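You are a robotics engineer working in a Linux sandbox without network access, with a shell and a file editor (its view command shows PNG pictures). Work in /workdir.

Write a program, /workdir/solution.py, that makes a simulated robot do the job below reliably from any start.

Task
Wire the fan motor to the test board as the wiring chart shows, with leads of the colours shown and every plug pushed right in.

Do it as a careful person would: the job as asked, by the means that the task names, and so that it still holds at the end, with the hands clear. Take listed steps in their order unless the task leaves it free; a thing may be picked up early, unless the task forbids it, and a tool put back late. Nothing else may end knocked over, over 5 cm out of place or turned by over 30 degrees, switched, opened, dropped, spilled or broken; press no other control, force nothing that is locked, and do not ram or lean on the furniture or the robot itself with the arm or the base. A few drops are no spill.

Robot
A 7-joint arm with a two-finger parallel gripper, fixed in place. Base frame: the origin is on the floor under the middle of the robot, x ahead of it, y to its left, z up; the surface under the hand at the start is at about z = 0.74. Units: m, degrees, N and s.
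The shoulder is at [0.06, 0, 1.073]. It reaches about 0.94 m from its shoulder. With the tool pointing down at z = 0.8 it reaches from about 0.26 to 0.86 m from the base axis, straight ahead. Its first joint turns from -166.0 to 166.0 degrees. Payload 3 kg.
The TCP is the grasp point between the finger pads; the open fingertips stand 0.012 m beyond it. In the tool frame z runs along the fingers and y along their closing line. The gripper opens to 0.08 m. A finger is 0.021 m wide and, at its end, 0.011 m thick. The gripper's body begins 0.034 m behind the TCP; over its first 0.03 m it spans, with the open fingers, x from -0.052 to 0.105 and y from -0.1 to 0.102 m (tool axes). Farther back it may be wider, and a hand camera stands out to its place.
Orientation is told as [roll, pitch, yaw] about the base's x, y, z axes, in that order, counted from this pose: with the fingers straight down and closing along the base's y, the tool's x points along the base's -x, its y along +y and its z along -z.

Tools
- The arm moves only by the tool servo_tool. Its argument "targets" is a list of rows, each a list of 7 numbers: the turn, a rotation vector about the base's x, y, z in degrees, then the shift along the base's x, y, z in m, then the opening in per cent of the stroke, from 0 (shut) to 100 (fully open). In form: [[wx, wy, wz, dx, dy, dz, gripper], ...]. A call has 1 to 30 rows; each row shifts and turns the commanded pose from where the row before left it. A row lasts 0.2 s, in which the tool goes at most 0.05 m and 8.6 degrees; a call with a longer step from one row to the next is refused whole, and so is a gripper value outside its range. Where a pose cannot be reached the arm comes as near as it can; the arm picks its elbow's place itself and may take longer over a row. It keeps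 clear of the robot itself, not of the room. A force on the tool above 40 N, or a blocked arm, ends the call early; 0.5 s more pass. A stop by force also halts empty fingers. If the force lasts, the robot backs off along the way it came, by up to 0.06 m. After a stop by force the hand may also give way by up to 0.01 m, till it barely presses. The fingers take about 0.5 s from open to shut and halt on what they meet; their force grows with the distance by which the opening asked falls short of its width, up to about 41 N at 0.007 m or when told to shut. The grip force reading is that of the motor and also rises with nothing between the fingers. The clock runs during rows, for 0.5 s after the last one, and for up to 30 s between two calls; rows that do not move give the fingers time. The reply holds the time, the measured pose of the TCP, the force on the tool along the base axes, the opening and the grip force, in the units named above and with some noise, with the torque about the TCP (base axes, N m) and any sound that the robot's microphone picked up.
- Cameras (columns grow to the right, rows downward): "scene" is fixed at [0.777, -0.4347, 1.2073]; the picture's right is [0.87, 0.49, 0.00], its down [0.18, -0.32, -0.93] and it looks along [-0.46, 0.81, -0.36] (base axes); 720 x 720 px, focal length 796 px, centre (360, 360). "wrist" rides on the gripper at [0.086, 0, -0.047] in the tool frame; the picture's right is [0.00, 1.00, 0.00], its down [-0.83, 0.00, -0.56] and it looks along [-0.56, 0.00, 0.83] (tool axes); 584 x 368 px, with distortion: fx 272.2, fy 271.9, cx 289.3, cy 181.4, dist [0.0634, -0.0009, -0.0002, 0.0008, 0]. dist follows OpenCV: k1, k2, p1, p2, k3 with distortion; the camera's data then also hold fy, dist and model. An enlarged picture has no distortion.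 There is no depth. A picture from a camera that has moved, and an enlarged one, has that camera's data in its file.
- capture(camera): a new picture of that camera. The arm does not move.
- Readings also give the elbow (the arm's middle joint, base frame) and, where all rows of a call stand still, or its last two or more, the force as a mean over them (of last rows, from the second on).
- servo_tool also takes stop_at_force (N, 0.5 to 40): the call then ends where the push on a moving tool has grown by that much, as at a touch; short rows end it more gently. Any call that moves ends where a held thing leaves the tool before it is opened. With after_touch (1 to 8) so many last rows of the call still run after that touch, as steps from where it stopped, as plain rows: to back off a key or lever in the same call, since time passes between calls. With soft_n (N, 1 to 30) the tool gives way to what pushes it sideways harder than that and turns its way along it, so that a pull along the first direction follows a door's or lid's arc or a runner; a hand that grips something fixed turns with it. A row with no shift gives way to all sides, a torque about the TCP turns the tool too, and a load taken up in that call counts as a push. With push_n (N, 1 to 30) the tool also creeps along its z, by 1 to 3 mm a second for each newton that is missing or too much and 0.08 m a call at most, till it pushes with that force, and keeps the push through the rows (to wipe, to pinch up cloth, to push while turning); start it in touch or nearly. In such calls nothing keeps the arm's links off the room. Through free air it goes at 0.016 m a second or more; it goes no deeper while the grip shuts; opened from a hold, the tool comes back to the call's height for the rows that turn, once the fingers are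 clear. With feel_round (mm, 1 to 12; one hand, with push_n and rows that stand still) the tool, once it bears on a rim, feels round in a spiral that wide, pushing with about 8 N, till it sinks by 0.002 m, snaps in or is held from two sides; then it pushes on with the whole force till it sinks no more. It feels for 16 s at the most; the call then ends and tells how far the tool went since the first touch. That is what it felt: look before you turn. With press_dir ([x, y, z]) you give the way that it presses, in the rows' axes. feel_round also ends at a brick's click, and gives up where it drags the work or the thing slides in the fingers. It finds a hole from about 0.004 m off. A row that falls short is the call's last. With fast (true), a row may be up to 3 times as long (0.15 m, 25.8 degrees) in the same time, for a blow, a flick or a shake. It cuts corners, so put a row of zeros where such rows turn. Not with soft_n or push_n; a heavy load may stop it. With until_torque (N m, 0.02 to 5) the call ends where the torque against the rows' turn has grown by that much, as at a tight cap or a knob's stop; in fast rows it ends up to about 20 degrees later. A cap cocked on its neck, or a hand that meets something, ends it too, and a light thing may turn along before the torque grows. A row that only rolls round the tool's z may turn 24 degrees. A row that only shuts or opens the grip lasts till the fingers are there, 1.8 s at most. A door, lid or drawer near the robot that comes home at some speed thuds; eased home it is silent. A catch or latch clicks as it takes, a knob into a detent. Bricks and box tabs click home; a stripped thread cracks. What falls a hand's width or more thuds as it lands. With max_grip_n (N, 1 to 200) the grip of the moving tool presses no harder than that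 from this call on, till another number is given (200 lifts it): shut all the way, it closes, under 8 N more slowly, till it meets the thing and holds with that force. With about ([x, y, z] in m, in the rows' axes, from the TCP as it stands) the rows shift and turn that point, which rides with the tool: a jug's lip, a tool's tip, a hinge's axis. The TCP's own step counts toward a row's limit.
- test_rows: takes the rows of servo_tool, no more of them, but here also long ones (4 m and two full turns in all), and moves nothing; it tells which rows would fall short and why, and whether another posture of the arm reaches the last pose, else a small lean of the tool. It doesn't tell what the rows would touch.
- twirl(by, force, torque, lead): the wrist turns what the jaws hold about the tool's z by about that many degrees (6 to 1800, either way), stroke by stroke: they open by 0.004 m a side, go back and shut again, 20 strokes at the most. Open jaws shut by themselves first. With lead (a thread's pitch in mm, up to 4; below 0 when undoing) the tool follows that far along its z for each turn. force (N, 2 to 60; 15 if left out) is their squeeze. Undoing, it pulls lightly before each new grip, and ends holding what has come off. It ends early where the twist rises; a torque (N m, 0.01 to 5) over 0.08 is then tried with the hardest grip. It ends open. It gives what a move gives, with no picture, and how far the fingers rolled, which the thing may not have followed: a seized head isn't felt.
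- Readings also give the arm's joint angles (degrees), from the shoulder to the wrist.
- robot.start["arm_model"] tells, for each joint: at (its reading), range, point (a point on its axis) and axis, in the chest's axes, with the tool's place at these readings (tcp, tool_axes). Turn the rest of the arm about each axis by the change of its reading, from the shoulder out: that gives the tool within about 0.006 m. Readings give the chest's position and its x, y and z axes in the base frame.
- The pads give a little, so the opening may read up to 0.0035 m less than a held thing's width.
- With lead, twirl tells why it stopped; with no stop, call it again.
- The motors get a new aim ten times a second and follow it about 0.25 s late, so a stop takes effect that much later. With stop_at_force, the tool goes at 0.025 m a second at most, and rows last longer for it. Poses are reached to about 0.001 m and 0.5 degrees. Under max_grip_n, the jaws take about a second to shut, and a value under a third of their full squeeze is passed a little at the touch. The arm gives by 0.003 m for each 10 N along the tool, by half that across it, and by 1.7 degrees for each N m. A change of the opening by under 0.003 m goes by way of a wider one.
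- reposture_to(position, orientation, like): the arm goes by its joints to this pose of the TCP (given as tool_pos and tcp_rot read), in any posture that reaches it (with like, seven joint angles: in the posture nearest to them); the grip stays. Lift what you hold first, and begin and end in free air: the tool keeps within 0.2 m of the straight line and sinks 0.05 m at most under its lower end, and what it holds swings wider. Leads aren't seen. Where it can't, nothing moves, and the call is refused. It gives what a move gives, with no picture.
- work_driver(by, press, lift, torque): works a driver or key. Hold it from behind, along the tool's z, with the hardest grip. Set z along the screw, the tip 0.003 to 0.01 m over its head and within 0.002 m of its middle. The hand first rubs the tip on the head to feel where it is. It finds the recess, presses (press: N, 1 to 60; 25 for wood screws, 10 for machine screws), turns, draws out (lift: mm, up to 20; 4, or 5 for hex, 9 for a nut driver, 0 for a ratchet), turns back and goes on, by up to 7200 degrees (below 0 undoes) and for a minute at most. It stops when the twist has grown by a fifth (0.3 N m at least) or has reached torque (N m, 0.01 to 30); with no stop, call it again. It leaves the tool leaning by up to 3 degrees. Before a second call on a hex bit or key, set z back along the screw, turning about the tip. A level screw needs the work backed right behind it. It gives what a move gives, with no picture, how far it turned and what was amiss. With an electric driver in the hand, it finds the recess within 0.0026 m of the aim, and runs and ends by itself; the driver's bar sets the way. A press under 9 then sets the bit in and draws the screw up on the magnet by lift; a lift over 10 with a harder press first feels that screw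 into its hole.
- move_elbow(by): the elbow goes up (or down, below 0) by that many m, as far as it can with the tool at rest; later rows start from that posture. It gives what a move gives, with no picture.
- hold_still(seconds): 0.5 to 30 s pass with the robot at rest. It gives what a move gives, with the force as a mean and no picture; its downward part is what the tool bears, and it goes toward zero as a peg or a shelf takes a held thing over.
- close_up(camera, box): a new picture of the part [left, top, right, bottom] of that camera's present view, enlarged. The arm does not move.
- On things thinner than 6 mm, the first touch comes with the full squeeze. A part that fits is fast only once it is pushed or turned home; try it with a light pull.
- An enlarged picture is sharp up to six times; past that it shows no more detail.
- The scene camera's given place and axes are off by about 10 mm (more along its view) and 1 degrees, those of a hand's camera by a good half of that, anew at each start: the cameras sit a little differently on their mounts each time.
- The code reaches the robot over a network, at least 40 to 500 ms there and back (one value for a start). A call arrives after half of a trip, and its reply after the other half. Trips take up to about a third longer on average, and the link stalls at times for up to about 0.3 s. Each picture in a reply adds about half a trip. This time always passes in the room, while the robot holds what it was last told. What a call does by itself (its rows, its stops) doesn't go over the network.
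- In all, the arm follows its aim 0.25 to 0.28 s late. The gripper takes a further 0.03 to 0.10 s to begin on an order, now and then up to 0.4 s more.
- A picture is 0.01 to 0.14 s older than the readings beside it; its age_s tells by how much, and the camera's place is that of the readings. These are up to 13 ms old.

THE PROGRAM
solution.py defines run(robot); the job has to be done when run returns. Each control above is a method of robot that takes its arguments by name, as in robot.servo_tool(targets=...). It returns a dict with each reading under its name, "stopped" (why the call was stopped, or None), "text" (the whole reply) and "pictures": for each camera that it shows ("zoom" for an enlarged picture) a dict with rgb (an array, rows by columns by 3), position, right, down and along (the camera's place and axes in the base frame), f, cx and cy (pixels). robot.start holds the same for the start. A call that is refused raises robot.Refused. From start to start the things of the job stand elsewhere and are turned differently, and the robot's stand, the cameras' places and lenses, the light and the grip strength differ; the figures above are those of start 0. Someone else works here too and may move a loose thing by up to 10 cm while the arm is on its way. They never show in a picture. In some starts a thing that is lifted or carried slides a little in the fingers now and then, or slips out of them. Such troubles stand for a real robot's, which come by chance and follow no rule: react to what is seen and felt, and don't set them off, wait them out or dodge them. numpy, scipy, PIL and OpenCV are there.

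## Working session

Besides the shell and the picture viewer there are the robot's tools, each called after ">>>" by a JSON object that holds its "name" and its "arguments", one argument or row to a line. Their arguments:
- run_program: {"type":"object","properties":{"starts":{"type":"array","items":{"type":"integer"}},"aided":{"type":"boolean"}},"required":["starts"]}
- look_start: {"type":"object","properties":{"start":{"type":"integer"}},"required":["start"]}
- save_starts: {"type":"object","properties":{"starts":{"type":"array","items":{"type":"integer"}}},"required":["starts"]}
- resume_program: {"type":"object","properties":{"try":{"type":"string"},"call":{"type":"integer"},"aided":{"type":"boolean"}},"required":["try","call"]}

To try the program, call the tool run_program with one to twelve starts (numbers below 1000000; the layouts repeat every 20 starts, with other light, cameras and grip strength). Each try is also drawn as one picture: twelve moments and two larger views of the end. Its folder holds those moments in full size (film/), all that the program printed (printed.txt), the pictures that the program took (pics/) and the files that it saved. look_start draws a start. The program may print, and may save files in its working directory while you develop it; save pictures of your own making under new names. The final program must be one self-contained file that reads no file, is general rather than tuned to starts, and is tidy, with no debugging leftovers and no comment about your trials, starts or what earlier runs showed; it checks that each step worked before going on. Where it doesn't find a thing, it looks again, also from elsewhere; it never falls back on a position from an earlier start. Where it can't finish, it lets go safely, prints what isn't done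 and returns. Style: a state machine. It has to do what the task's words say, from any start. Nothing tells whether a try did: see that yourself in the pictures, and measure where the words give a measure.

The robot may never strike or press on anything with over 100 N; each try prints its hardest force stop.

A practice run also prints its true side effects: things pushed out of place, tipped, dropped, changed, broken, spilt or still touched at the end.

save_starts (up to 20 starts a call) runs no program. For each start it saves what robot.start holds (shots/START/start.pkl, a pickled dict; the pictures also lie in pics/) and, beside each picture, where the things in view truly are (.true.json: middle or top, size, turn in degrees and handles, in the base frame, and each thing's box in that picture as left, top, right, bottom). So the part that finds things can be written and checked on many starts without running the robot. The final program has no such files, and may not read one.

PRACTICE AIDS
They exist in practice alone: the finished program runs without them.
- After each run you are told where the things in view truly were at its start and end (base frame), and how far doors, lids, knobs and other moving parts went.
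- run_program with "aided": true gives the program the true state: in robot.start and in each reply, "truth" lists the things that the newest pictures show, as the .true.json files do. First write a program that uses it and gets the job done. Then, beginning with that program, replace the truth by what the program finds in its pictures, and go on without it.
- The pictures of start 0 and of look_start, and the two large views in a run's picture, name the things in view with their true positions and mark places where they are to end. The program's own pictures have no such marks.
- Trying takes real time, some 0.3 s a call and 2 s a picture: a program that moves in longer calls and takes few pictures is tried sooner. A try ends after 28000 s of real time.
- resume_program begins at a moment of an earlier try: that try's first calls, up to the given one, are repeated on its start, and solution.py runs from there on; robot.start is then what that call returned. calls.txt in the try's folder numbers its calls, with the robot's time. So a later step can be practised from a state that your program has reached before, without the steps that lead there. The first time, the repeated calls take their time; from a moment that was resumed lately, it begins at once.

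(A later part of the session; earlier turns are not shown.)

```bash
cd /workdir; cat src/25_chart.py src/30_plugs.py src/40_cables.py
```

```text
# ---------------------------------------------------------------- the chart

Wire = collections.namedtuple("Wire", "colour ends")


def chart_inks(view):
    """The space behind the board seen square on, a millimetre to the cell: its red, yellow and black ink."""
    up = Rotation.from_euler("y", CHART_LEAN, degrees=True).apply(UP)
    grid = view.homography(np.array([0.23, 0.12, 0.48]), 0.001 * heading(-90), -0.001 * up)
    flat = cv2.warpPerspective(view.rgb, grid, (680, 360), flags=cv2.INTER_CUBIC | cv2.WARP_INVERSE_MAP) + 1.0
    flat = cv2.GaussianBlur(flat, (0, 0), 0.7)
    paper = cv2.GaussianBlur(cv2.morphologyEx(flat, cv2.MORPH_CLOSE, np.ones((17, 17))), (0, 0), 2)
    r, g, b = np.moveaxis(1 - flat / paper, 2, 0)
    return np.stack([g - r, 1.6 * (b - g), r - (b - r).clip(0)])


def chart_dots(black):
    """The row of dots, one to a socket, from which the chart's lines hang."""
    down, across = np.mgrid[-9:10, -9:10]
    horseshoe = (np.abs(np.hypot(down, across) - 7.5) < 0.7) & (down < 4)
    spots = cv2.GaussianBlur(black, (0, 0), 1.8) - cv2.dilate(black, horseshoe.astype(np.uint8))
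    peaks = np.argwhere((spots > 0.15) & (spots == ndimage.maximum_filter(spots, 11)))
    peaks = peaks[np.argsort(peaks[:, 1])]
    for (top, left), slope in itertools.product(peaks, (0.0, -0.02, 0.02)):
        row = peaks[(np.abs(peaks[:, 0] - top - slope * (peaks[:, 1] - left)) < 3.5) & (peaks[:, 1] >= left)]
        row = row[:sum(BOX_SOCKETS)]
        if len(row) == sum(BOX_SOCKETS):
            gaps = np.delete(np.diff(row[:, 1]), BOX_SOCKETS[0] - 1)
            if np.ptp(gaps) < 0.25 * gaps.mean():
                return row
    return None


def bracket_score(ink, left, right):
    """How well some bracket, down from two columns and across between them, lies in the ink."""
    upright = ndimage.maximum_filter(ink, (1, 5))[:, [left, right]]
    scores = []
    for depth, level in enumerate(ndimage.maximum_filter(ink, (3, 1))[16:-12], 16):
        if level[left:right].mean() > 0.5:
            drawn = (*upright[8:depth].mean(0), *upright[depth - 7:depth].mean(0), level[left:right].mean(),
                     level[left:left + 10].mean(), level[right - 10:right].mean())
            beyond = (*upright[depth + 6:depth + 12].mean(0), level[left - 12:left - 6].mean(),
                      level[right + 6:right + 12].mean())
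            scores.append(min(drawn) - 0.5 * max(beyond))
    return max(scores, default=0.0)


def read_wires(view):
    """The wires that the chart draws as coloured brackets between its dots, or None if it is not made out."""
    inks = chart_inks(view)
    dots = chart_dots(inks[2])
    if dots is None:
        return None
    slope, top = np.polyfit(dots[:, 1], dots[:, 0], 1)
    depths, columns = np.mgrid[:150, :inks.shape[2]]
    brackets = []
    for colour, ink in zip(COLOURS, inks):
        ink = ramp(ndimage.map_coordinates(ink, [top + slope * columns + depths, columns], order=1), 0.1, 0.25)
        for (first, left), (second, right) in itertools.combinations(enumerate(dots[:, 1], 1), 2):
            brackets.append((bracket_score(ink, left, right), Wire(colour, (first, second))))
    wires = []
    for score, wire in sorted(brackets, reverse=True):
        if score > 0.5 and not any(set(wire.ends) & set(other.ends) for other in wires):
            wires.append(wire)
    return sorted(wires) if 2 * len(wires) == len(dots) else None


# ---------------------------------------------------------------- the plugs

class Plug:
    """A plug: nose is the middle of its body's front, and axis points along its pin."""

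    def __init__(self, colour, nose, axis, score=1.0):
        self.colour, self.nose, self.axis, self.score = colour, nose, axis, score

    def at(self, along):
        return self.nose + np.multiply.outer(along, self.axis)

    @property
    def middle(self):
        return self.at(-BODY_LENGTH / 2)

    def hull(self):
        """Points that enclose the coloured part, with a margin."""
        side = unit(np.cross(UP, self.axis))
        ring = np.array([c * side + s * np.cross(self.axis, side) for c, s, _ in map(heading, range(0, 360, 45))])
        return np.vstack([self.at(along) + radius * ring for along, radius in
                          ((0.0015, 0.0078), (-BODY_LENGTH - 0.001, 0.0078), (-TAIL_LENGTH, 0.003))])

    def shown(self, views, first, last):
        """The share of a stretch of the plug where the views show its colour rather than the background."""
        side = unit(np.cross(UP, self.axis))
        points = self.at(np.linspace(first, last, 10))[:, None] + np.multiply.outer((-0.002, 0.0, 0.002), side)
        paints = np.array([view.paint_at(points) for view in views])
        coloured = paints[..., COLOURS.index(self.colour)].sum() + 4
        return coloured / (coloured + bareness(paints).sum())

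    def apart_from(self, other):
        return np.linalg.norm(self.middle - other.middle)

    def turned(self, degrees):
        axis = Rotation.from_euler("z", degrees, degrees=True).apply(self.axis)
        return Plug(self.colour, self.middle + axis * BODY_LENGTH / 2, axis, self.score)

    def levelled(self):
        """The same plug, set flat on the bench if it is as good as flat."""
        if self.middle[2] > PLUG_RADIUS + 0.0015 or abs(self.axis[2]) > 0.1:
            return self
        axis = heading(bearing(self.axis))
        middle = self.middle * (1, 1, 0) + PLUG_RADIUS * UP
        return Plug(self.colour, middle + axis * BODY_LENGTH / 2, axis, self.score)


def plug_outline(along, aside, slant=0.0):
    """One inside the coloured part of a plug and zero outside, seen at a slant to its axis."""
    bulge = slant * np.sqrt(np.maximum(PLUG_RADIUS ** 2 - aside ** 2, 0.0))
    radius = np.interp(along + bulge, [-TAIL_LENGTH, -BODY_LENGTH - 0.003, -BODY_LENGTH], [0.002, 0.004, 0.0066])
    return ramp(np.minimum(radius - np.abs(aside), bulge + 0.0005 - along), -0.001, 0.001)


def discount_tape(views):
    """Yellow stripes that are wider than a cable and run right across the bench are tape."""
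    across = np.arange(-0.75, 0.2, 0.001)
    paint = sum(view.paint_at(np.dstack(np.meshgrid(np.linspace(-0.3, -0.02, 57), across, 0.0))) for view in views)
    tape = np.percentile(paint[..., 1] / np.maximum(paint[..., 3], 0.5), 40, axis=1) > 0.3
    tape = ndimage.binary_dilation(ndimage.binary_opening(tape, np.ones(8)), np.ones(7))
    for view in views:
        covered = np.interp(view.ground()[..., 1], across, tape, 0, 0) * view.paint[..., 1]
        view.paint -= covered[..., None] * np.float32([0, 1, 0, 0.65])


def bareness(paint):
    return (paint[..., 3] - paint[..., :3].sum(-1)).clip(0)


@functools.cache
def plug_stencils(cell):
    """For each yaw: weights for a plug's colour, with bare bench on its left or its right, and for its pin."""
    offsets = np.dstack([*np.mgrid[-17:18, -17:18][::-1], np.zeros((35, 35))]).reshape(-1, 3) * cell
    yaws, colours, pins = np.repeat(np.arange(0, 360, 12), 2), [], []
    for yaw, side in zip(yaws, itertools.cycle((1, -1))):
        along, aside = offsets @ heading(yaw) - BODY_LENGTH / 2, offsets @ heading(yaw + 90)
        window = (np.abs(aside) < 0.011) & (along > -0.044) & (along < 0.007)
        inside = plug_outline(along, aside) * window
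        outside = (window - inside) * np.where((along > 0) | (along < -0.03), 2.0, 1.0)
        outside *= np.where(side * aside > PLUG_RADIUS, 0.2, 1.0)
        pin = ramp(-np.abs(aside), -0.003, -0.001) * (along > 0.001) * (along < 0.014)
        colours.append((inside / inside.sum() - outside / outside.sum()) / 2)
        pins.append(pin / pin.sum())
    return yaws, np.float32(colours).T, np.float32(pins).T


def plug_guesses(views):
    """Rough poses where the pictures, laid flat at some height, show the outline of a plug."""
    cell, corner, cells = 0.002, np.array([-0.38, -0.72, 0.0]), (196, 450)
    levels = (0.006, 0.014, 0.024, 0.035, 0.046, 0.057)
    yaws, outlines, pins = plug_stencils(cell)

    def laid_flat(layers, level):
        maps = [view.homography(corner + level * UP, heading(0) * cell, heading(90) * cell) for view in views]
        return np.array([cv2.warpPerspective(layer, h, cells, flags=cv2.INTER_LINEAR | cv2.WARP_INVERSE_MAP)
                         for layer, h in zip(layers, maps)])

    def patches(flat):
        padded = np.pad(flat, [(17, 17), (17, 17)] + [(0, 0)] * (flat.ndim - 2))
        return np.lib.stride_tricks.sliding_window_view(padded, (35, 35), (0, 1))

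    scores, turns = np.zeros((2, len(levels), cells[1], cells[0], 3))
    for level, score, turn in zip(levels, scores, turns):
        paints = laid_flat([view.paint for view in views], level)
        shine = laid_flat([view.shine for view in views], level).sum(0)
        seen, bare = paints[..., :3].sum(0), bareness(paints).sum(0)[..., None]
        signed = (seen - bare) / (seen + bare + 0.7)
        thick = np.nonzero(cv2.GaussianBlur(signed, (0, 0), 1.5) > 0.1)
        fits = patches(signed)[thick].reshape(-1, 35 * 35) @ outlines
        fits += 0.5 * patches(shine / (shine + bare[..., 0] + 0.7))[thick[:2]].reshape(-1, 35 * 35) @ pins
        score[thick], turn[thick] = fits.max(1), yaws[fits.argmax(1)]
    peaks = np.argwhere((scores > 0.4) & (scores == ndimage.maximum_filter(scores, (3, 5, 5, 1))))
    for peak in sorted(map(tuple, peaks), key=lambda peak: -scores[peak])[:30]:
        level, row, col, colour = peak
        middle, axis = corner + [col * cell, row * cell, levels[level]], heading(turns[peak])
        yield Plug(COLOURS[colour], middle + axis * BODY_LENGTH / 2, axis, scores[peak])


def pin_shown(views, plug):
    """How clearly the views show the shine of a plug's pin."""
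    side = unit(np.cross(UP, plug.axis))
    points = plug.at(np.linspace(0.003, 0.013, 6))[:, None] + np.linspace(-0.002, 0.002, 5)[:, None] * side
    shine = sum(view.sample(view.shine, points).max(1).sum() for view in views)
    bare = sum(bareness(view.paint_at(points)).min(1).sum() for view in views)
    return shine / (shine + bare + 2.0)


def fit_plug(views, guess):
    """Move a plug till its outline matches in the nearest views; the score says how well."""
    along, aside = np.meshgrid(np.arange(-0.044, 0.009, 0.002), np.linspace(-0.01, 0.01, 17))
    index = COLOURS.index(guess.colour)
    views = [view for view in views if view.sample(view.clear, guess.at(along[0])).mean() > 0.6]
    views = sorted(views, key=lambda view: np.linalg.norm(view.position - guess.middle))[:6]
    if len(views) < 2:
        return Plug(guess.colour, guess.nose, guess.axis, 0.0)

    def posed(values):
        axis = unit(heading(bearing(guess.axis) + values[3]) + np.tan(np.radians(values[4])) * UP)
        return Plug(guess.colour, guess.middle + values[:3] / 1000 + axis * BODY_LENGTH / 2, axis)

    def compare(plug):
        for view in views:
            ray = unit(plug.middle - view.position)
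            side = np.cross(plug.axis, ray)
            paint = view.paint_at(plug.at(along) + aside[..., None] * unit(side))
            others = np.delete(paint[..., :3], index, -1) @ (1.0, index == 2)
            outline = plug_outline(along, aside, abs(plug.axis @ ray) / np.linalg.norm(side))
            yield paint[..., index], outline, np.maximum(paint[..., 3] - others, paint[..., index])

    def misfit(values):
        errors = [seen - outline + (1 - weight) * (0.7 * outline + 0.15)
                  for seen, outline, weight in compare(posed(values))]
        return np.r_[np.ravel(errors), values[4] / 8]

    def slopes(values):
        return np.column_stack([(misfit(values + step) - misfit(values - step)) / (2 * step.sum())
                                for step in np.diag([0.5, 0.5, 0.7, 1.5, 2.0])])

    plug = posed(least_squares(misfit, np.zeros(5), slopes, x_scale=[1, 1, 1, 3, 3], ftol=1e-3, max_nfev=15).x)
    seen, outline, weight = map(np.array, zip(*compare(plug)))

    def filled(part):
        return ((seen + 0.05) * part).sum() / ((weight + 0.1) * part).sum()

    body = [filled((outline > 0.9) & (side * aside > 0.002) & (end * (along + 0.013) > 0) & (along > -0.026))
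            for side in (1, -1) for end in (1, -1)]
    ahead = filled((outline == 0) & (along > 0.002) & (np.abs(np.abs(aside) - 0.004) < 0.0016))
    neck = filled((outline == 0) & (along < -0.032) & (np.abs(aside) < PLUG_RADIUS + 0.001))
    shape = min(*body, filled((outline > 0.9) & (along < -0.03)) + 0.2) - (ahead + neck) / 2
    plug.score = 0.7 * shape + 0.3 * pin_shown(views, plug)
    return plug


def find_plugs(views, seated, before, elusive):
    """The loose plugs in the views, beginning where they were before. What one explains cannot count for another."""
    views, plugs = [view.without(seated) for view in views], []
    for guesses, least, every_way in ((before, 0.7, ()), (None, 0.65, ()), (None, 0.45, elusive), (before, 0.3, ())):
        for guess in plug_guesses(views) if guesses is None else guesses:
            body = sum(view.paint_at(guess.at(np.linspace(-0.022, -0.004, 7))).mean(0) for view in views)
            if body[COLOURS.index(guess.colour)] > max(0.5, bareness(body)):
                turns = range(0, 360, 30) if guess.colour in every_way else (0,)
                plug = max((fit_plug(views, guess.turned(turn)) for turn in turns), key=lambda fit: fit.score)
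                if plug.score > least and plug.middle[2] > 0.0025:
                    plugs.append(plug.levelled())
                    views = [view.without([plug]) for view in views]
    return sorted(plugs, key=lambda plug: -plug.score)


# ---------------------------------------------------------------- the cables

def cable_points(views, place, reach):
    """The points round a place, and before the board, that every view shows on a cable."""
    low = place * (1, 1, 0) + (-reach, -reach, 0.002)
    high = np.minimum(place + (reach, reach, 0.06), (-0.004, np.inf, np.inf))
    points = np.stack(np.meshgrid(*[np.arange(a, b, 0.002) for a, b in zip(low, high)]), -1).reshape(-1, 3)
    paints = np.array([view.paint_at(points) for view in views])
    total = paints.sum(0)
    bare = (paints[..., 3] - paints[..., :3].max(2)).sum(0)
    return points[(total[:, 3] > 1.8) & (bare < 0.2 * total[:, 3]) & (total[:, :3].max(1) > 0.55 * total[:, 3])]


def follow_cable(views, plug, steps):
    """Grow smooth paths from a plug's tail along its colour; after each step yield the paths and their costs."""
    index = COLOURS.index(plug.colour)
    bends = np.radians([angle * heading(360 * k / count)[:2] for angle, count in
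                        ((0, 1), (7, 6), (15, 10), (25, 14), (37, 14)) for k in range(count)])
    paths, costs = plug.at(np.array([[CABLE_STEP, 0.0]]) - TAIL_LENGTH), np.zeros(1)
    for _ in range(steps):
        ahead = unit(paths[:, -1] - paths[:, -2])
        side = unit(np.cross(UP, ahead) + 1e-6)
        ways = unit(ahead[:, None] + np.tan(bends) @ np.stack([side, np.cross(ahead, side)], 1))
        ends = (paths[:, -1:] + CABLE_STEP * ways).reshape(-1, 3)
        paints = np.array([view.paint_at(ends) for view in views])
        bare = (paints[..., 3] - (paints[..., index] + paints[..., :3].max(-1)) / 2).sum(0)
        cost = (costs[:, None] + 1.5 * (bends ** 2).sum(1)).ravel() + (bare + 0.2) / (paints[..., 3].sum(0) + 0.5)
        cost += 0.7 * ends[:, 2].clip(0) + 0.4 * ramp(-ends[:, 2], 0.0, 0.005) + ramp(ends[:, 0], -0.004, 0.0)
        order = np.argsort(cost)[:3000]
        cells = np.round(ends[order] / 0.003) @ (1e6, 1e3, 1) + 1e9 * np.round(ways[..., 0].flat[order])
        best = order[np.sort(np.unique(cells, return_index=True)[1])[:200]]
        paths, costs = np.concatenate([paths[best // len(bends)], ends[best, None]], axis=1), cost[best]
        yield paths, costs


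def joining_costs(views, plug, others):
    """For each other plug, the cost of the best two paths from the tails that meet to make one cable's length."""
    count, joins = round(CABLE_LENGTH / CABLE_STEP), []
    outward = list(follow_cable(views, plug, count))
    for other in others:
        inward, least = list(follow_cable(views, other, count)), np.inf
        for first, second in itertools.product(range(0, count, 2), range(count)):
            excess = (first + second + 1 - count) * CABLE_STEP
            if abs(excess) < 0.025:
                (paths, costs), (other_paths, other_costs) = outward[first], inward[second]
                off = ((paths[:, None, -2:] - other_paths[:, :-3:-1]) ** 2).sum((2, 3)) / 0.0057 ** 2
                least = min(least, (costs[:, None] + other_costs + off).min() + (excess / 0.02) ** 2)
        joins.append(least)
    return np.array(joins)


def other_end(views, seated, expected, plugs, strangers, all_seen):
    """Which plug shares a seated plug's cable: by the cable, and by lying newly near where it is expected."""
    if len(plugs) < 2 and all_seen:
        return plugs[0]
    doubts = joining_costs(views, seated, plugs).clip(0, 20)
    for k, plug in enumerate(plugs):
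        doubts[k] += 3 * np.log1p(plug.apart_from(expected) / 0.03)
        doubts[k] += 12 * any(plug.apart_from(stranger) < 0.005 for stranger in strangers)
    best, second = np.sort(np.r_[doubts, np.inf, np.inf])[:2]
    return plugs[doubts.argmin()] if best < min(second - 1.5, 25 if all_seen else 14) else None
```

```bash
cd /workdir; cat src/50_grips.py src/60_order.py
```

```text
# ---------------------------------------------------------------- room for the hand

def standing_points(first, second):
    """Points on things that stand up from the bench, by stereo between two views side by side."""
    cell, middle = 0.001, (first.position + second.position) / 2
    base = (second.position - first.position) * (1, 1, 0)
    across, down = unit(base) * cell, np.cross(UP, unit(base)) * cell
    corner = middle * (1, 1, 0) + (0.08, 0, 0) - 300 * across - 200 * down
    flats = []
    for view in (first, second):
        picture = np.dstack([np.log(view.rgb + 8.0) * 46, view.clear - view.shine - view.paint[..., :2].max(2)])
        flats.append(cv2.warpPerspective(picture, view.homography(corner, across, down), (600, 400),
                                         flags=cv2.INTER_LINEAR | cv2.WARP_INVERSE_MAP))
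    left, right = [np.clip(128 + 3 * (flat - cv2.GaussianBlur(flat, (0, 0), 6))[..., :3], 0, 255).astype(np.uint8)
                   for flat in flats]
    matcher = cv2.StereoSGBM_create(-6, 48, 5, 600, 2400, 1, 31, 15, 150, 1, cv2.STEREO_SGBM_MODE_HH)
    shift = matcher.compute(left, right) / 16 * cell
    edges = np.abs(cv2.Sobel(cv2.GaussianBlur(flats[0][..., 1], (0, 0), 1.0), -1, 1, 0)) > 8
    counts = cv2.erode(np.minimum(flats[0][..., 3], flats[1][..., 3]), np.ones((7, 7))) > 0.7
    rows, cols = np.nonzero(edges & counts & (shift > 0))
    ground = corner + cols[:, None] * across + rows[:, None] * down
    share = shift[rows, cols] / (shift[rows, cols] + np.linalg.norm(base))
    points = ground + (first.position - ground) * share[:, None]
    beside = (points[:, 1] > 0.035) | (points[:, 1] < -0.56)
    return points[beside & (points[:, 2] > 0.018) & (points[:, 0] < 0.03)]


class Relief:
    """How high the solid things stand over each spot of the bench."""

    CELL = 0.002
    CORNER = np.array([-0.5, -0.85])

    def __init__(self, sockets, standing, seated, loose):
        self.heights = np.zeros((350, 600), np.float32)
        self.add(standing + 0.004 * UP, 0.012)
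        ends = sockets[max(sockets)][0][1] - 0.028, sockets[1][0][1] + 0.025
        for front, top in ((-0.003, BOARD_HEIGHT + 0.003), (0.032, 0.25)):
            (row, first), (_, last) = self.cells(np.array([[front, y] for y in ends]))
            self.heights[row:, first:last] = top
        for plug in seated:
            self.add(plug.at(np.arange(-BODY_LENGTH, 0, 0.002)) + 0.007 * UP, 0.008)
            self.add(plug.at(np.arange(-TAIL_LENGTH, 0, 0.002)) + 0.003 * UP, 0.004)
        for plug in loose:
            self.add(plug.at(np.arange(-BODY_LENGTH, -0.003, 0.002)) + 0.001 * UP, 0.004)
            self.add(plug.at(np.arange(-TAIL_LENGTH + 0.004, PIN_LENGTH - 0.002, 0.002)), 0.0)

    def cells(self, points):
        cells = np.round((points[..., :2] - self.CORNER) / self.CELL).astype(int)
        return np.clip(cells, 0, np.array(self.heights.shape) - 1)

    def add(self, points, radius):
        layer = np.zeros_like(self.heights)
        np.maximum.at(layer, tuple(self.cells(points).T), points[:, 2])
        disc = cv2.getStructuringElement(cv2.MORPH_ELLIPSE, (2 * round(radius / self.CELL) + 1,) * 2)
        self.heights = np.maximum(self.heights, cv2.dilate(layer, disc))

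    def clearance(self, pose, gap):
        points = pose[0] + hand_points(round(gap, 3)) @ pose[1].T
        return (points[:, 2] - self.heights[tuple(self.cells(points).T)]).min()


@functools.cache
def hand_points(gap):
    """Points on the underside of the hand, in the tool's axes."""
    def plate(xs, ys, z):
        return [(x, y, z) for x in np.linspace(*xs, int(np.ptp(xs) / 0.004) + 2)
                for y in np.linspace(*ys, int(np.ptp(ys) / 0.004) + 2)]

    points = plate((-0.021, 0.021), (-0.095, 0.095), -0.034) + plate((-0.029, 0.029), (-0.104, 0.104), -0.05)
    points += plate((-0.052, -0.029), (-0.022, 0.022), -0.047) + plate((0.03, 0.105), (-0.024, 0.024), -0.046)
    for side, z in itertools.product((1, -1), np.linspace(FINGER_TIP, -0.034, 7)):
        outer = gap / 2 + FINGER_THICK + 0.35 * (FINGER_TIP - z)
        points += plate((-FINGER_HALF, FINGER_HALF), (side * gap / 2, side * outer), z)
    return np.array(points)


Hold = collections.namedtuple("Hold", "purpose cost point direction radius")
Grip = collections.namedtuple("Grip", "cost hold pose gap entry")


def holds(plug, views):
    """Where to take a lead: by the plug to plug it in, or by the plug or the cable to lay it aside first."""
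    yield Hold("plug in", 0.0, plug.at(-GRIP_BACK), plug.axis, PLUG_RADIUS)
    yield Hold("plug in", 0.7, plug.at(-GRIP_BACK - 0.005), plug.axis, PLUG_RADIUS)
    for cost, point in ((2.5, plug.middle), (2.7, plug.at(-0.002))):
        yield Hold("lay aside", cost, point, plug.axis * np.copysign(1, plug.axis[0]), PLUG_RADIUS)
    *_, (paths, costs) = follow_cable(views, plug, 24)
    path = paths[costs.argmin()]
    for k in range(3, 24, 2):
        along = unit((path[k - 1] - path[k + 1]) * (1, 1, 0))
        yield Hold("lay aside", 3.0 + 0.06 * k, path[k], along * np.copysign(1, along[0]), CABLE_RADIUS)


def pose_over(point, axes, tip_height):
    """The pose whose fingers pass the point and end at this height."""
    height = tip_height - FINGER_TIP * axes[2, 2] + FINGER_HALF * abs(axes[2, 0])
    return point + axes[:, 2] * (height - point[2]) / axes[2, 2], axes


def stiffness(cables):
    """How hard it is to bend cables aside at these points: hardest right behind a seated plug."""
    return (cables[:, 2] > 0.026) / (0.012 + (-TAIL_LENGTH - cables[:, 0]).clip(0))


def way_in(over, cables, relief):
    """The best pose at the height of this one for the shut fingers to come down between the cables."""
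    position, axes = over
    side = unit(axes[:, 1] * (1, 1, 0))
    level = np.column_stack([np.cross(side, UP), side])
    tips = position + FINGER_TIP * axes[:, 2]
    cables = cables[cables[:, 2] > tips[2]]
    spots = ((cables - tips) @ level)[:, None]
    steps = np.array(list(itertools.product(np.arange(-0.036, 0.037, 0.003), repeat=2)))
    room = (np.abs(spots - steps) - (FINGER_HALF, FINGER_THICK)).max(2).min(0, initial=1.0)
    crossed = (np.abs(spots - steps / 2) < np.abs(steps) / 2 + (FINGER_HALF, 0.0)).all(2)
    costs = 25 * np.linalg.norm(steps * (1.0, 1.3), axis=1) + 4 * ramp(-room, -0.005, 0.001) ** 2
    costs += 3 * (crossed * np.abs(spots[..., 1]) * stiffness(cables)[:, None]).max(0, initial=0.0)
    for k in np.argsort(costs)[:60]:
        way = [moved(over, share * level @ steps[k]) for share in (1.0, 0.5)]
        if all(relief.clearance(pose, 0.0) > 0.0 for pose in way):
            return way[0], costs[k]
    return over, np.inf


def grip_options(hold, cables):
    """Ways to set the fingers round a hold, as (cost, pose, gap): turned, leaning, and more or less open."""
    point, rise, raised = hold.point, np.degrees(np.arcsin(hold.direction[2])), hold.point[2] > 0.009
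    turns = (0, 8, -8, 16, -16, 24, -24) + (36, -36) * (hold.radius == CABLE_RADIUS)
    rolls = (0, 18, 30) if raised and hold.purpose == "lay aside" else (0,)
    for turn, lean, roll in itertools.product(turns, (6, 11, 16), rolls):
        yaw = wrap(bearing(hold.direction) + turn)
        axes = attitude(yaw, -lean - rise, -np.copysign(roll, yaw))
        awkward = (turn / 18) ** 2 + ((lean - 6) / 12) ** 2 + (rise / 25) ** 2 + roll / 9
        awkward += (yaw / (90 if yaw > 0 else 75)) ** 4 + 3 * ramp(-point[0], 0.24, 0.31)
        ahead, aside, above = ((cables - point) @ np.column_stack([heading(yaw), heading(yaw + 90), UP])).T
        beside = np.abs(ahead + above.clip(0) * np.tan(np.radians(lean))) < FINGER_HALF + 0.003
        for margin in (0.006, 0.004, 0.0025):
            gap = 2 * (hold.radius + margin) + 0.024 * abs(np.sin(np.radians(turn))) + 0.004 * (abs(turn) > 30)
            pressed = (gap / 2 + FINGER_THICK + 0.002 + 0.25 * above.clip(0) - np.abs(aside)).clip(0) * beside
            on_cable = ((pressed > 0) & (above < 0.003)).sum() > 3
            pinched = beside & (np.abs(aside) < gap / 2) & (above > 0.009 - 2 * hold.radius) & (above < 0.011)
            cost = (hold.cost + awkward + 150 * (0.006 - margin) + on_cable * (0.4 + (lean / 10) ** 2)
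                    + 2.5 * ramp(pinched.sum(), 3, 25) + (pressed * stiffness(cables)).max(initial=0.0))
            tips = max(point[2] + hold.radius - 0.0105, 0.0042 if on_cable else 0.0006)
            tips = max(tips, (gap / 2 + FINGER_THICK + 0.002) * abs(axes[2, 1]))
            thin = on_cable and hold.radius == CABLE_RADIUS
            if -105 < yaw < 135 and tips < max(point[2], hold.radius) - 0.0008 and (raised or not thin):
                yield cost + 2 * thin, pose_over(point, axes, tips), gap


def plan_grip(hold, relief, cables, best):
    """The best grip on a hold for which the hand has room, if it beats the best so far."""
    off_line = np.cross(cables - hold.point, hold.direction)
    cables = cables[np.linalg.norm(off_line * (0.6, 0.6, 1.0), axis=1) > 0.0045]
    for cost, pose, gap in sorted(grip_options(hold, cables), key=lambda option: option[0]):
        if cost < best.cost and all(relief.clearance(pose, wide) >= 0.0 for wide in (gap + 0.002, 2 * hold.radius)):
            entry, detour = way_in(pose_over(hold.point, pose[1], hold.point[2] + hold.radius + 0.003), cables, relief)
            if cost + detour < best.cost:
                best = Grip(cost + detour, hold, pose, gap, entry)
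    return best


def free_place(pose, ahead, clutter, relief, anchor):
    """The best pose near this one to lay down a plug that lies some way ahead of the hand; its cable must reach."""
    def cost(position):
        apart = (clutter - position)[:, :2] @ pose[1][:2, :2] / (0.035, 0.022)
        hand = position - ahead
        crowd = np.log1p(np.exp(-(apart ** 2).sum(1)).sum()) + 10 * (relief.clearance((hand, pose[1]), 0.03) < 0)
        strain = 8 * ramp(abs(position[1] - anchor[1]), 0.18, 0.33) + 4 * ramp(-hand[0], 0.22, 0.3)
        return crowd + strain + 10 * abs(position[1] - pose[0][1])

    rows = np.clip(pose[0][1] + np.arange(-0.12, 0.121, 0.015), -0.52, -0.01)
    places = [np.array([x, y, pose[0][2]]) for x in (-0.11, -0.135, -0.16) for y in rows]
    return min(places, key=cost) - ahead, pose[1]


def landing(views, wire, sockets, shunned):
    """The socket for a hanging lead's held plug, and how its other plug should lie: on a clear spot near its own."""
    cell, corner = 0.002, np.array([-0.30, -0.62, 0.004])
    crowds = []
    for view in views:
        grid = view.homography(corner, heading(0) * cell, heading(90) * cell)
        leads, seen = [cv2.warpPerspective(layer, grid, (146, 360), flags=cv2.INTER_LINEAR | cv2.WARP_INVERSE_MAP)
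                       for layer in (view.paint[..., :3].max(2), view.clear - view.shine)]
        crowd = leads + 4 * cv2.morphologyEx(leads, cv2.MORPH_OPEN, np.ones((5, 5))) + 0.5 * (1 - seen)
        crowds.append(cv2.GaussianBlur(crowd, (0, 0), 0.026 / cell, sigmaY=0.017 / cell))
    y, x = np.mgrid[:360, :146] * cell + corner[1::-1, None, None]
    common = 9 * np.min(crowds, 0) + 0.3 * ((x + 0.14) / 0.06) ** 2
    common += sum(np.exp(-(np.hypot(x - spot[0], y - spot[1]) / 0.045) ** 2) for spot in shunned)
    common[(x < -0.22) | (x > -0.085) | (y < -0.54) | (y > 0.015)] = np.inf
    choices = []
    for first, second in (wire.ends, wire.ends[::-1]):
        here, there = sockets[first][0][1], sockets[second][0][1]
        costs = common + 1.2 * np.exp(-((y - here) / 0.06) ** 2) + 0.5 * ((y - here) * (there - here) < 0)
        costs += ((y - there) / 0.22) ** 2 + 3 * ramp(np.hypot(x + TAIL_LENGTH, y - here), 0.17, 0.30)
        best = np.unravel_index(costs.argmin(), costs.shape)
        slant = max(4 * (abs(y[best] - here) - 0.10), -0.15)
        axis = unit(np.array([1.0, slant * np.sign(y[best] - here), 0.0]))
        nose = np.array([x[best], y[best], PLUG_RADIUS]) + axis * BODY_LENGTH / 2
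        choices.append((costs[best], first, Plug(wire.colour, nose, axis)))
    return min(choices)[1:]


# ---------------------------------------------------------------- the order of work

def hanging_cable(first, second):
    """Roughly where a cable runs, seen from above, between plugs in two sockets."""
    t = np.linspace(0, 1, 60)[:, None]
    reach = 0.5 * CABLE_LENGTH * (1 - (np.linalg.norm(first - second) / CABLE_LENGTH) ** 2) ** 0.8
    return first + (second - first) * t * t * (3 - 2 * t) - heading(0) * (TAIL_LENGTH + 4 * reach * t * (1 - t))


def likely_leads(plugs):
    """The loose plugs in groups that seem to belong to one lead each: alike in colour, and side by side."""
    def doubt(pair):
        apart = pair[0].nose - pair[1].nose
        return np.linalg.norm(apart) + 2 * abs(apart @ (pair[0].axis + pair[1].axis))

    leads, left = [], list(plugs)
    for a, b in sorted(itertools.combinations(plugs, 2), key=doubt):
        if a.colour == b.colour and a in left and b in left:
            leads.append((a, b))
            left = [plug for plug in left if plug not in (a, b)]
    return leads + [(plug,) for plug in left]


def rank_moves(leads, wires, sockets):
    """Each way to go on, as (cost, plug, wire). The cost is for the loose plugs that finished cables will cover."""
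    @functools.cache
    def covers(wire, lead):
        path = hanging_cable(*[sockets[n][0] for n in wire.ends])
        harms = []
        for plug in lead:
            apart = np.linalg.norm((path - plug.middle)[:, :2], axis=1).min()
            harms.append(np.exp(-(apart / 0.02) ** 2) * (1 + ramp(-plug.middle[0], 0.08, 0.13))
                         + np.exp(-(apart / 0.04) ** 2) * 1.5 * ramp(plug.middle[0], -0.08, -0.055))
        crossings = sum(np.linalg.norm((path - plug.at(-0.1))[:, :2], axis=1).min() < 0.03 for plug in lead)
        return (np.mean(harms) + min(harms) + 0.15 * crossings) * (1.5 if lead[0].colour == "black" else 1.0)

    def moves(leads, wires):
        for lead, wire in itertools.product(leads, wires):
            if lead[0].colour == wire.colour:
                others = leads - {lead}
                yield least(others, wires - {wire}) + sum(covers(wire, other) for other in others), lead, wire

    @functools.cache
    def least(leads, wires):
        return min((move[0] for move in moves(leads, wires)), default=0.0)

    def urgency(lead):
        """A lead that lies across the others only gets harder to take."""
        return 3 * ramp(min(abs(bearing(plug.axis)) for plug in lead), 45, 90)

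    return [(cost - urgency(lead) + 0.3 * abs(plug.middle[1] - sockets[wire.ends[0]][0][1]), plug, wire)
            for cost, lead, wire in moves(frozenset(leads), frozenset(wires)) for plug in lead]
```

```bash
cd /workdir; cat src/70_job.py
```

```text
# ---------------------------------------------------------------- the job

class Job:
    """A state machine: each state is a method that returns the next one, or raises Trouble."""

    MOST_SETBACKS = 45
    REST = np.array([-0.16, -0.26, 0.40]), attitude(0, 0)

    def __init__(self, robot):
        self.arm = Arm(robot)
        self.eye = Eye(self.arm)
        self.sockets, self.wires, self.standing, self.views = {}, [], np.zeros((0, 3)), []
        self.seated, self.free_ends, self.loose, self.tried, self.shunned, self.unpressed = {}, {}, [], [], [], []
        self.wire = self.socket = self.plug = self.grip = self.held = self.laid = None
        self.fallback, self.setbacks = self.find_board, 0

    def run(self):
        state = self.find_board
        while state:
            try:
                state = state()
            except (Trouble, self.arm.robot.Refused) as trouble:
                print(f"Setback: {trouble}.")
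                self.setbacks += 1
                state = self.recover if self.setbacks <= self.MOST_SETBACKS + 2 else self.report

    # ---- getting to know the place

    def find_board(self):
        self.sockets = measure_board(self.arm, self.eye)
        return self.read_chart

    def read_chart(self):
        """Read the chart from one place after another, till two readings agree."""
        self.fallback, readings = self.read_chart, []
        for x, y in itertools.product((-0.24, -0.30), (-0.18, -0.25, -0.11)):
            wires = read_wires(self.look_from(x, y, 0.36, -50, (92, 50, 492, 300) if x > -0.27 else FRAME))
            if wires and wires in readings:
                self.wires = wires
                return self.find_neighbours
            readings.append(wires)
        raise Trouble("the chart could not be read")

    def find_neighbours(self):
        """Measure the things that stand to the left and right of the leads."""
        self.fallback = self.survey
        for y in (0.01, -0.60):
            pair = [self.look_from(-0.21, y + aside, 0.26, 12) for aside in (0.0, 0.05)]
            self.standing = np.vstack([self.standing, standing_points(*pair)])
        return self.survey

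    def survey(self):
        """See that the seated plugs are still in, and find the loose ones; look again if one is missing."""
        self.views, missing = [], ()
        for sweep in range(2):
            self.views += self.look_along_bench(self.setbacks + sweep)
            self.check_seated()
            wanted = collections.Counter(wire.colour for wire in self.wires for n in wire.ends if n not in self.seated)
            found = find_plugs(self.views, self.seated.values(), self.loose, missing)
            missing = wanted - collections.Counter(plug.colour for plug in found if plug.score > 0.5)
            if not missing:
                break
        if not wanted:
            self.unpressed = [socket for socket in self.unpressed if not self.under_cable(self.seated[socket])]
            return self.press_again if self.unpressed else self.withdraw
        strangers = self.unclaimed()
        self.loose = [plug for colour, count in wanted.items()
                      for plug in [plug for plug in found if plug.colour == colour][:count]]
        for socket, expected in self.free_ends.items():
            plugs = [plug for plug in self.unclaimed() if plug.colour == expected.colour]
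            self.free_ends[socket] = other_end(self.cable_views(), self.seated[self.partner(socket)], expected,
                                               plugs, strangers, not missing[expected.colour]) or expected
        return self.choose if self.setbacks <= self.MOST_SETBACKS else self.withdraw

    # ---- taking hold

    def choose(self):
        """Pick the next plug, its wire and the grip. A begun lead comes first; at worst it is begun anew."""
        moves = [(0.0, plug, self.wire_at(socket)) for socket, plug in self.free_ends.items() if plug in self.loose]
        moves += [(5.5, self.seated[self.partner(socket)], self.wire_at(socket)) for socket in self.free_ends]
        begun = {plug.colour for plug in self.free_ends.values()}
        wires = [wire for wire in self.wires if not set(wire.ends) & set(self.seated)]
        moves += [(10.0 + cost + 3 * ramp(-plug.score, -0.6, -0.3), plug, wire) for cost, plug, wire in
                  rank_moves(likely_leads(self.unclaimed()), wires, self.sockets) if plug.colour not in begun]
        least, grip_for = np.inf, functools.cache(self.best_grip)
        for cost, plug, wire in sorted(moves, key=lambda move: move[0]):
            if cost < least and cost + grip_for(plug).cost < least:
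                least, self.plug, self.wire, self.grip = cost + grip_for(plug).cost, plug, wire, grip_for(plug)
        if least == np.inf:
            raise Trouble("no plug that is still wanted was seen within reach")
        return self.approach

    def approach(self):
        """Stand over the plug and see that it is still there, unless it has now been found there twice."""
        entry, first_try = self.grip.entry, all(self.plug.apart_from(plug) > 0.012 for plug, _ in self.tried)
        self.tried.append((self.plug, self.grip.hold.point - self.plug.middle))
        self.arm.move(moved(entry, max(0.105 - entry[0][2], 0.04) * UP), gap=STROKE, rest=2)
        if np.linalg.norm((self.arm.pose[0] - entry[0])[:2]) > 0.012:
            raise Trouble("the hand did not get over the plug")
        if first_try and self.plug.shown([self.eye.look()], -0.024, -0.002) < 0.45:
            raise Trouble("the plug is no longer where it was")
        return self.reach

    def reach(self):
        """Come down between the cables with the fingers shut, open them over the hold, and go down round it."""
        arm, grip = self.arm, self.grip
        arm.move(moved(grip.entry, max(0.078 - grip.entry[0][2], 0.015) * UP), gap=0.0, rest=2)
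        arm.creep(arm.allowing_lag(grip.entry), 5.0)
        if arm.pose[0][2] > grip.entry[0][2] + 0.005:
            raise Trouble("the hand met something on its way down")
        over = moved(grip.pose, grip.pose[1][:, 2] * (grip.entry[0][2] - grip.pose[0][2]) / grip.pose[1][2, 2])
        if np.linalg.norm((over[0] - arm.pose[0])[:2]) > 0.003:
            arm.creep(arm.allowing_lag(over), 6.0)
        arm.move(gap=grip.gap, rest=1)
        if np.linalg.norm(arm.force) > 7.0:
            raise Trouble("the fingers have no room to open")
        for _ in range(2):
            error = (over[0] - arm.pose[0]) * (1, 1, 0)
            if np.linalg.norm(error) > 0.0012:
                arm.move(moved(arm.aim, 0.7 * error.clip(-0.005, 0.005)), rest=1)
        arm.creep(arm.allowing_lag(grip.pose), 4.0, step=0.0011)
        if arm.pose[0][2] > pose_over(grip.hold.point, grip.pose[1], max(grip.hold.point[2] - 0.0005, 0.004))[0][2]:
            raise Trouble("the fingers did not get down round the lead")
        return self.take

    def take(self):
        """Close the fingers and note how the plug lies in them, or before them. Squeeze hard only off the bench."""
        arm, hold = self.arm, self.grip.hold
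        if arm.force[2] > 2.0:
            arm.move(moved(arm.aim, 0.0003 * (arm.force[2] - 1.0) * UP), rest=1)
        if not self.close_on(hold.radius):
            arm.move(gap=self.grip.gap, rest=1)
            raise Trouble("the fingers did not close on what they should")
        position, axes = arm.pose
        middle, axis = (self.plug.middle - position) @ axes * (1, 0, 1), unit(self.plug.axis @ axes * (1, 0, 1))
        if hold.radius == CABLE_RADIUS:
            axis = unit(middle * (1, 0, 0))
            middle = axis * np.linalg.norm(self.plug.middle - position)
        self.held = Plug(self.plug.colour, middle + axis * BODY_LENGTH / 2, axis)
        self.draw_back()
        self.draw(moved(arm.aim, 0.02 * UP))
        arm.squeeze()
        if self.plug in self.seated.values():
            return self.unplug
        if hold.purpose == "lay aside":
            self.setbacks += 1
            return self.put_down
        return self.carry if set(self.wire.ends) & set(self.seated) else self.lift

    def unplug(self):
        """Begin a lead anew: lifting it will bring up its other plug, to be laid somewhere else this time."""
        self.socket, = set(self.wire.ends) & set(self.seated)
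        del self.seated[self.socket]
        self.shunned.append(self.free_ends.pop(self.partner(self.socket)).middle)
        self.setbacks += 1
        return self.lift

    # ---- bringing a plug to its socket

    def lift(self):
        """Draw the whole lead up till it hangs free. The pin dips, so that cables slide off it; if need be the tail."""
        (x, y, _), axes = self.arm.aim
        x, yaw = min(x, -0.10), bearing(-axes[:, 0])

        def way(*stations):
            return [(np.array([x, y, z]), attitude(share * yaw, pitch)) for x, z, share, pitch in stations]

        self.check_hold()
        if not self.draw(*way((x, 0.12, 1.0, 28), (x, 0.32, 0.5, 28))):
            self.check_hold()
            self.tow(*way((-0.09, 0.12, 1.0, -26), (-0.09, 0.24, 0.5, -26), (-0.17, 0.27, 0.3, 48)))
        self.tow(*way((-0.17, HANGING + 0.04, 0.0, -12)))
        self.arm.unwind(HANGING + 0.1)
        return self.lay

    def lay(self):
        """Lower the hanging lead so that its other plug lies down on a clear spot, pointing at the board."""
        arm, views = self.arm, []
        middle = np.mean([self.sockets[n][0][1] for n in self.wire.ends])
        for aside in np.array([0.05, -0.05]) * np.sign(arm.aim[0][1] - middle):
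            arm.glide((np.array([-0.19, middle + aside, HANGING + 0.06]), attitude(0, 10)))
            views.append(self.eye.look((132, 0, 452, 200)))
        self.check_hold()
        self.socket, self.laid = landing(views, self.wire, self.sockets, self.shunned)
        touch = self.laid.at(-0.02) * (1, 1, 0) + (0.042, 0.0, HANGING), attitude(0, -6)
        arm.glide(moved(touch, 0.05 * UP))
        over = self.pose_for_nose(-PIN_LENGTH - 0.013, 0.028)
        far = moved(touch, -0.12 * self.laid.axis - 0.14 * UP)
        arm.move(touch, far, between(far, over, 0.75), step=0.02)
        self.tow(over)
        return self.insert

    def carry(self):
        """Bring a lead's second plug over to its socket: the farther, the higher, to keep the cable off the others."""
        (x, y, _), axes = self.arm.aim
        self.socket, = set(self.wire.ends) - set(self.seated)
        over = self.pose_for_nose(-PIN_LENGTH - 0.013, 0.028)
        height = over[0][2] + min(0.02 + 0.5 * abs(over[0][1] - y), 0.13)
        x = min(x, -0.10)
        self.check_hold()
        self.tow((np.array([x, y, height]), axes), (np.array([x, over[0][1], height]), over[1]), over)
        return self.insert

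    def insert(self):
        """Set the pin before its socket and push it in gently. If it meets the rim, feel for the hole."""
        arm = self.arm
        for depth in (-0.014, -0.009):
            arm.creep(self.pose_for_nose(depth - PIN_LENGTH), 6.0)
            self.check_hold()
        if arm.distance_to(self.pose_for_nose(-0.009 - PIN_LENGTH)) > 0.008:
            raise Trouble(f"the plug did not get to socket {self.socket}")
        arm.creep(arm.allowing_lag(self.pose_for_nose(-0.004 - PIN_LENGTH)), 6.0)
        arm.snapped = False
        arm.move(arm.allowing_lag(self.pose_for_nose(0.003)), step=0.005, stop_at_force=7.0)
        self.check_hold()
        if self.depth() < -0.011:
            arm.feel_round(self.inward())
        if self.depth() < -0.015 and not arm.snapped:
            raise Trouble(f"the pin did not find the hole of socket {self.socket}")
        return self.push_home

    def push_home(self):
        """Push till the plug snaps home. Failing that, feel round once more, then take it farther back."""
        arm = self.arm
        for remedy in (self.feel_again, self.grip_farther_back, None):
            self.check_hold()
            arm.move(arm.pose, rest=1)
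            arm.move(moved(arm.aim, 0.02 * self.inward()), step=0.002, stop_at_force=21.0)
            if arm.snapped:
                return self.release
            if remedy:
                remedy()
        raise Trouble(f"the plug did not go home in socket {self.socket}")

    def release(self):
        self.seated[self.socket], self.held = Plug(self.plug.colour, self.sockets[self.socket][0], self.inward()), None
        if not self.free_ends.pop(self.socket, None):
            self.free_ends[self.partner(self.socket)] = self.laid
        self.loose = [plug for plug in self.loose if plug is not self.plug]
        self.tried, self.unpressed = self.tried[:-1], sorted(self.seated)
        self.leave_socket()
        return self.survey

    # ---- mending and ending

    def recover(self):
        """Put down what is held, ease the hand out from among the leads, and take a new look."""
        arm = self.arm
        if self.held and arm.opening > SHUT:
            return self.put_down
        self.held = None
        for height in (0.06, 0.11, 0.15, 0.19):
            arm.give_way()
            arm.creep(moved(arm.aim, max(height - arm.aim[0][2], 0.0) * UP), 6.0)
        return self.fallback if self.setbacks <= self.MOST_SETBACKS else self.withdraw

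    def put_down(self):
        """Lay the held plug on a free part of the bench, pointing at the board as far as the wrist allows."""
        arm, held = self.arm, self.held
        self.draw_back()
        position, axes = arm.pose
        yaw = np.clip(bearing(-axes[:, 0]) - bearing(axes @ held.axis), -90, 150)
        axes = attitude(yaw, np.clip(-np.degrees(np.arctan2(held.axis[2], abs(held.axis[0]))), -16, 16))
        ahead = axes @ held.middle * (1, 1, 0)
        anchor = next((self.seated[n].nose for n in self.wire.ends if n in self.seated), position)
        clutter = cable_points(self.views, np.array([-0.135, position[1], 0.0]), 0.14)
        place = free_place(pose_over(position * (1, 1, 0), axes, 0.002), ahead, clutter, self.relief(self.plug), anchor)
        height = np.clip(position[2], 0.07, 0.12) + 0.8 * np.linalg.norm(ahead)
        if not self.draw(moved(arm.aim, (height - position[2]) * UP),
                         moved(place, (height - place[0][2]) * UP + ahead / 3)):
            place = pose_over(arm.pose[0] * (1, 1, 0), arm.pose[1], 0.002)
        arm.creep(moved(place, 0.03 * UP), 4.0, step=0.015)
        arm.creep(place, 4.0, step=0.003)
        if arm.pose[0][2] > 0.12:
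            arm.unwind(0.38)
            raise Trouble("the hand could not get down to the bench")
        arm.move(gap=0.024, rest=1)
        for socket, plug in self.free_ends.items():
            if plug is self.plug:
                self.free_ends[socket] = Plug(plug.colour, arm.pose[0] + axes @ held.nose, axes @ held.axis)
        self.loose, self.held = [plug for plug in self.loose if plug is not self.plug], None
        return self.recover

    def press_again(self):
        """A tug on a cable can draw a plug out a little, so push each one home once more, unless a cable lies on it."""
        arm = self.arm
        socket = self.unpressed.pop()
        place, yaw = self.sockets[socket]
        grip = place - 0.022 * heading(yaw) + 0.008 * UP, attitude(yaw, -6)
        arm.move(moved(grip, 0.045 * UP), gap=0.022, rest=2)
        way = [moved(grip, 0.022 * UP), grip]
        if all(arm.move(arm.allowing_lag(pose), step=0.005, stop_at_force=3.5) for pose in way) and self.close_on():
            arm.squeeze()
            arm.move(moved(arm.aim, 0.016 * heading(yaw)), step=0.002, stop_at_force=21.0)
        elif arm.opening < SHUT:
            self.note_empty(socket)
        self.leave_socket()
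        return self.press_again if self.unpressed else self.survey

    def withdraw(self):
        self.rise(0.2)
        if self.sockets:
            self.arm.move(self.REST, gap=STROKE)
        return self.report

    def report(self):
        if not self.wires:
            print("Not done: no lead is plugged in, since the board or the chart could not be made out.")
        for colour, ends in self.wires:
            if not set(ends) <= set(self.seated):
                print(f"Not done: the {colour} lead from socket {ends[0]} to socket {ends[1]}.")

    # ---- small steps

    def rise(self, height):
        if self.arm.aim[0][2] < height:
            self.arm.move(moved(self.arm.aim, (height - self.arm.aim[0][2]) * UP))

    def look_from(self, x, y, height, pitch, box=FRAME):
        self.rise(0.11)
        self.arm.move(pose_for_camera((x, y, height), attitude(0, pitch)), gap=STROKE, rest=3)
        return self.eye.look(box)

    def look_along_bench(self, variant):
        """Views from a zigzag of places over the leads; the next variant takes the opposite corners."""
        stations = [((-0.16, y, 0.26, 14), (-0.28, y, 0.27, 19))[(k + variant) % 2]
                    for k, y in enumerate(np.linspace(-0.60, 0.06, 7))]
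        self.rise(0.11)
        self.arm.unwind(0.38)
        views = [self.look_from(*station) for station in stations[::1 if self.arm.pose[0][1] < -0.27 else -1]]
        discount_tape(views)
        return views

    def draw(self, *poses):
        """Draw a lead through some poses, gently enough not to pull a plug out. False if it catches."""
        return all(self.arm.creep(pose, 4.0, step=0.015, most=5.5) and self.arm.opening > SHUT for pose in poses)

    def tow(self, *poses):
        free = self.draw(*poses)
        self.check_hold()
        if not free:
            raise Trouble("the lead caught on something")

    def close_on(self, radius=PLUG_RADIUS):
        """Squeeze by stages, so that a cable beside a plug is noticed before it wedges. False if the width is wrong."""
        for force in (GENTLE_GRIP, FIRM_GRIP):
            self.arm.squeeze(force)
            if not (0.0102 < self.arm.opening < 0.0129 if radius == PLUG_RADIUS else self.arm.opening > SHUT):
                return False
        return True

    def draw_back(self):
        """If the held plug may be in a socket, draw it straight back till its pin is free."""
        if self.holding() and self.arm.pose[0][0] > -0.045 and self.arm.pose[0][2] > SOCKET_HEIGHT:
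            self.arm.squeeze()
            self.arm.creep(moved(self.arm.pose, (-0.047 - self.arm.pose[0][0], 0, 0)), 25.0)

    def feel_again(self):
        self.arm.move(self.arm.pose, rest=1)
        self.arm.feel_round(self.inward())

    def grip_farther_back(self):
        if self.depth() > -0.011:
            self.arm.move(self.arm.pose, rest=1)
            self.arm.move(gap=0.02, rest=1)
            sink = self.sockets[self.socket][0][2] + 0.008 - self.arm.pose[0][2]
            self.arm.move(moved(self.arm.aim, sink * UP - 0.006 * self.inward()), step=0.003, rest=1)
            if self.close_on():
                self.arm.squeeze()

    def leave_socket(self):
        self.arm.move(self.arm.pose, step=0.003, rest=2)
        self.arm.move(gap=0.022, rest=1)
        self.arm.move(moved(self.arm.aim, (-0.004, 0, 0.0)), moved(self.arm.aim, (-0.012, 0, 0.05)))

    # ---- checks and measures

    def check_seated(self):
        for socket, plug in list(self.seated.items()):
            if plug.shown(self.views, -0.036, -0.012) < 0.27:
                self.note_empty(socket)

    def note_empty(self, socket):
        print(f"The plug has come out of socket {socket}.")
        plug = self.seated.pop(socket)
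        if not self.free_ends.pop(self.partner(socket), None):
            self.free_ends[socket] = plug

    def under_cable(self, plug):
        return (cable_points(self.cable_views(), plug.at(-0.02), 0.018)[:, 2] > plug.nose[2] + PLUG_RADIUS).sum() > 8

    def check_hold(self):
        if not self.holding():
            raise Trouble("the plug slipped from the fingers")

    def holding(self):
        return 0.009 < self.arm.opening < 0.0128

    def best_grip(self, plug):
        """The cheapest grip on a plug's lead; one that was tried before costs more, even if that shifted the plug."""
        relief, views, best = self.relief(plug), self.cable_views(), Grip(np.inf, *[None] * 4)
        tried = [at for old, at in self.tried if old.colour == plug.colour and old.apart_from(plug) < 0.03]
        for hold in itertools.islice(holds(plug, views), None if plug in self.loose else 2):
            tries = sum(np.linalg.norm(plug.middle + at - hold.point) < 0.008 for at in tried)
            hold = hold._replace(cost=hold.cost + 1.6 * tries)
            if hold.cost < best.cost:
                best = plan_grip(hold, relief, cable_points(views, hold.point, 0.056), best)
        return best

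    def cable_views(self):
        return [view.without([*self.loose, *self.seated.values()]) for view in self.views]

    def relief(self, besides):
        return Relief(self.sockets, self.standing, set(self.seated.values()) - {besides}, set(self.loose) - {besides})

    def unclaimed(self):
        return [plug for plug in self.loose if plug not in self.free_ends.values()]

    def wire_at(self, socket):
        return next(wire for wire in self.wires if socket in wire.ends)

    def partner(self, socket):
        return sum(self.wire_at(socket).ends) - socket

    def inward(self):
        return heading(self.sockets[self.socket][1])

    def pose_for_nose(self, depth, raised=0.0):
        """The hand's pose that sets the held plug square to its socket, with its nose this far in."""
        place, yaw = self.sockets[self.socket]
        axes = attitude(yaw, -np.degrees(np.arctan2(self.held.axis[2], -self.held.axis[0])))
        return place + depth * self.inward() + raised * UP - axes @ self.held.nose, axes

    def depth(self):
        position, axes = self.arm.pose
        return (position + axes @ self.held.nose - self.sockets[self.socket][0]) @ self.inward()


def run(robot):
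    Job(robot).run()
```

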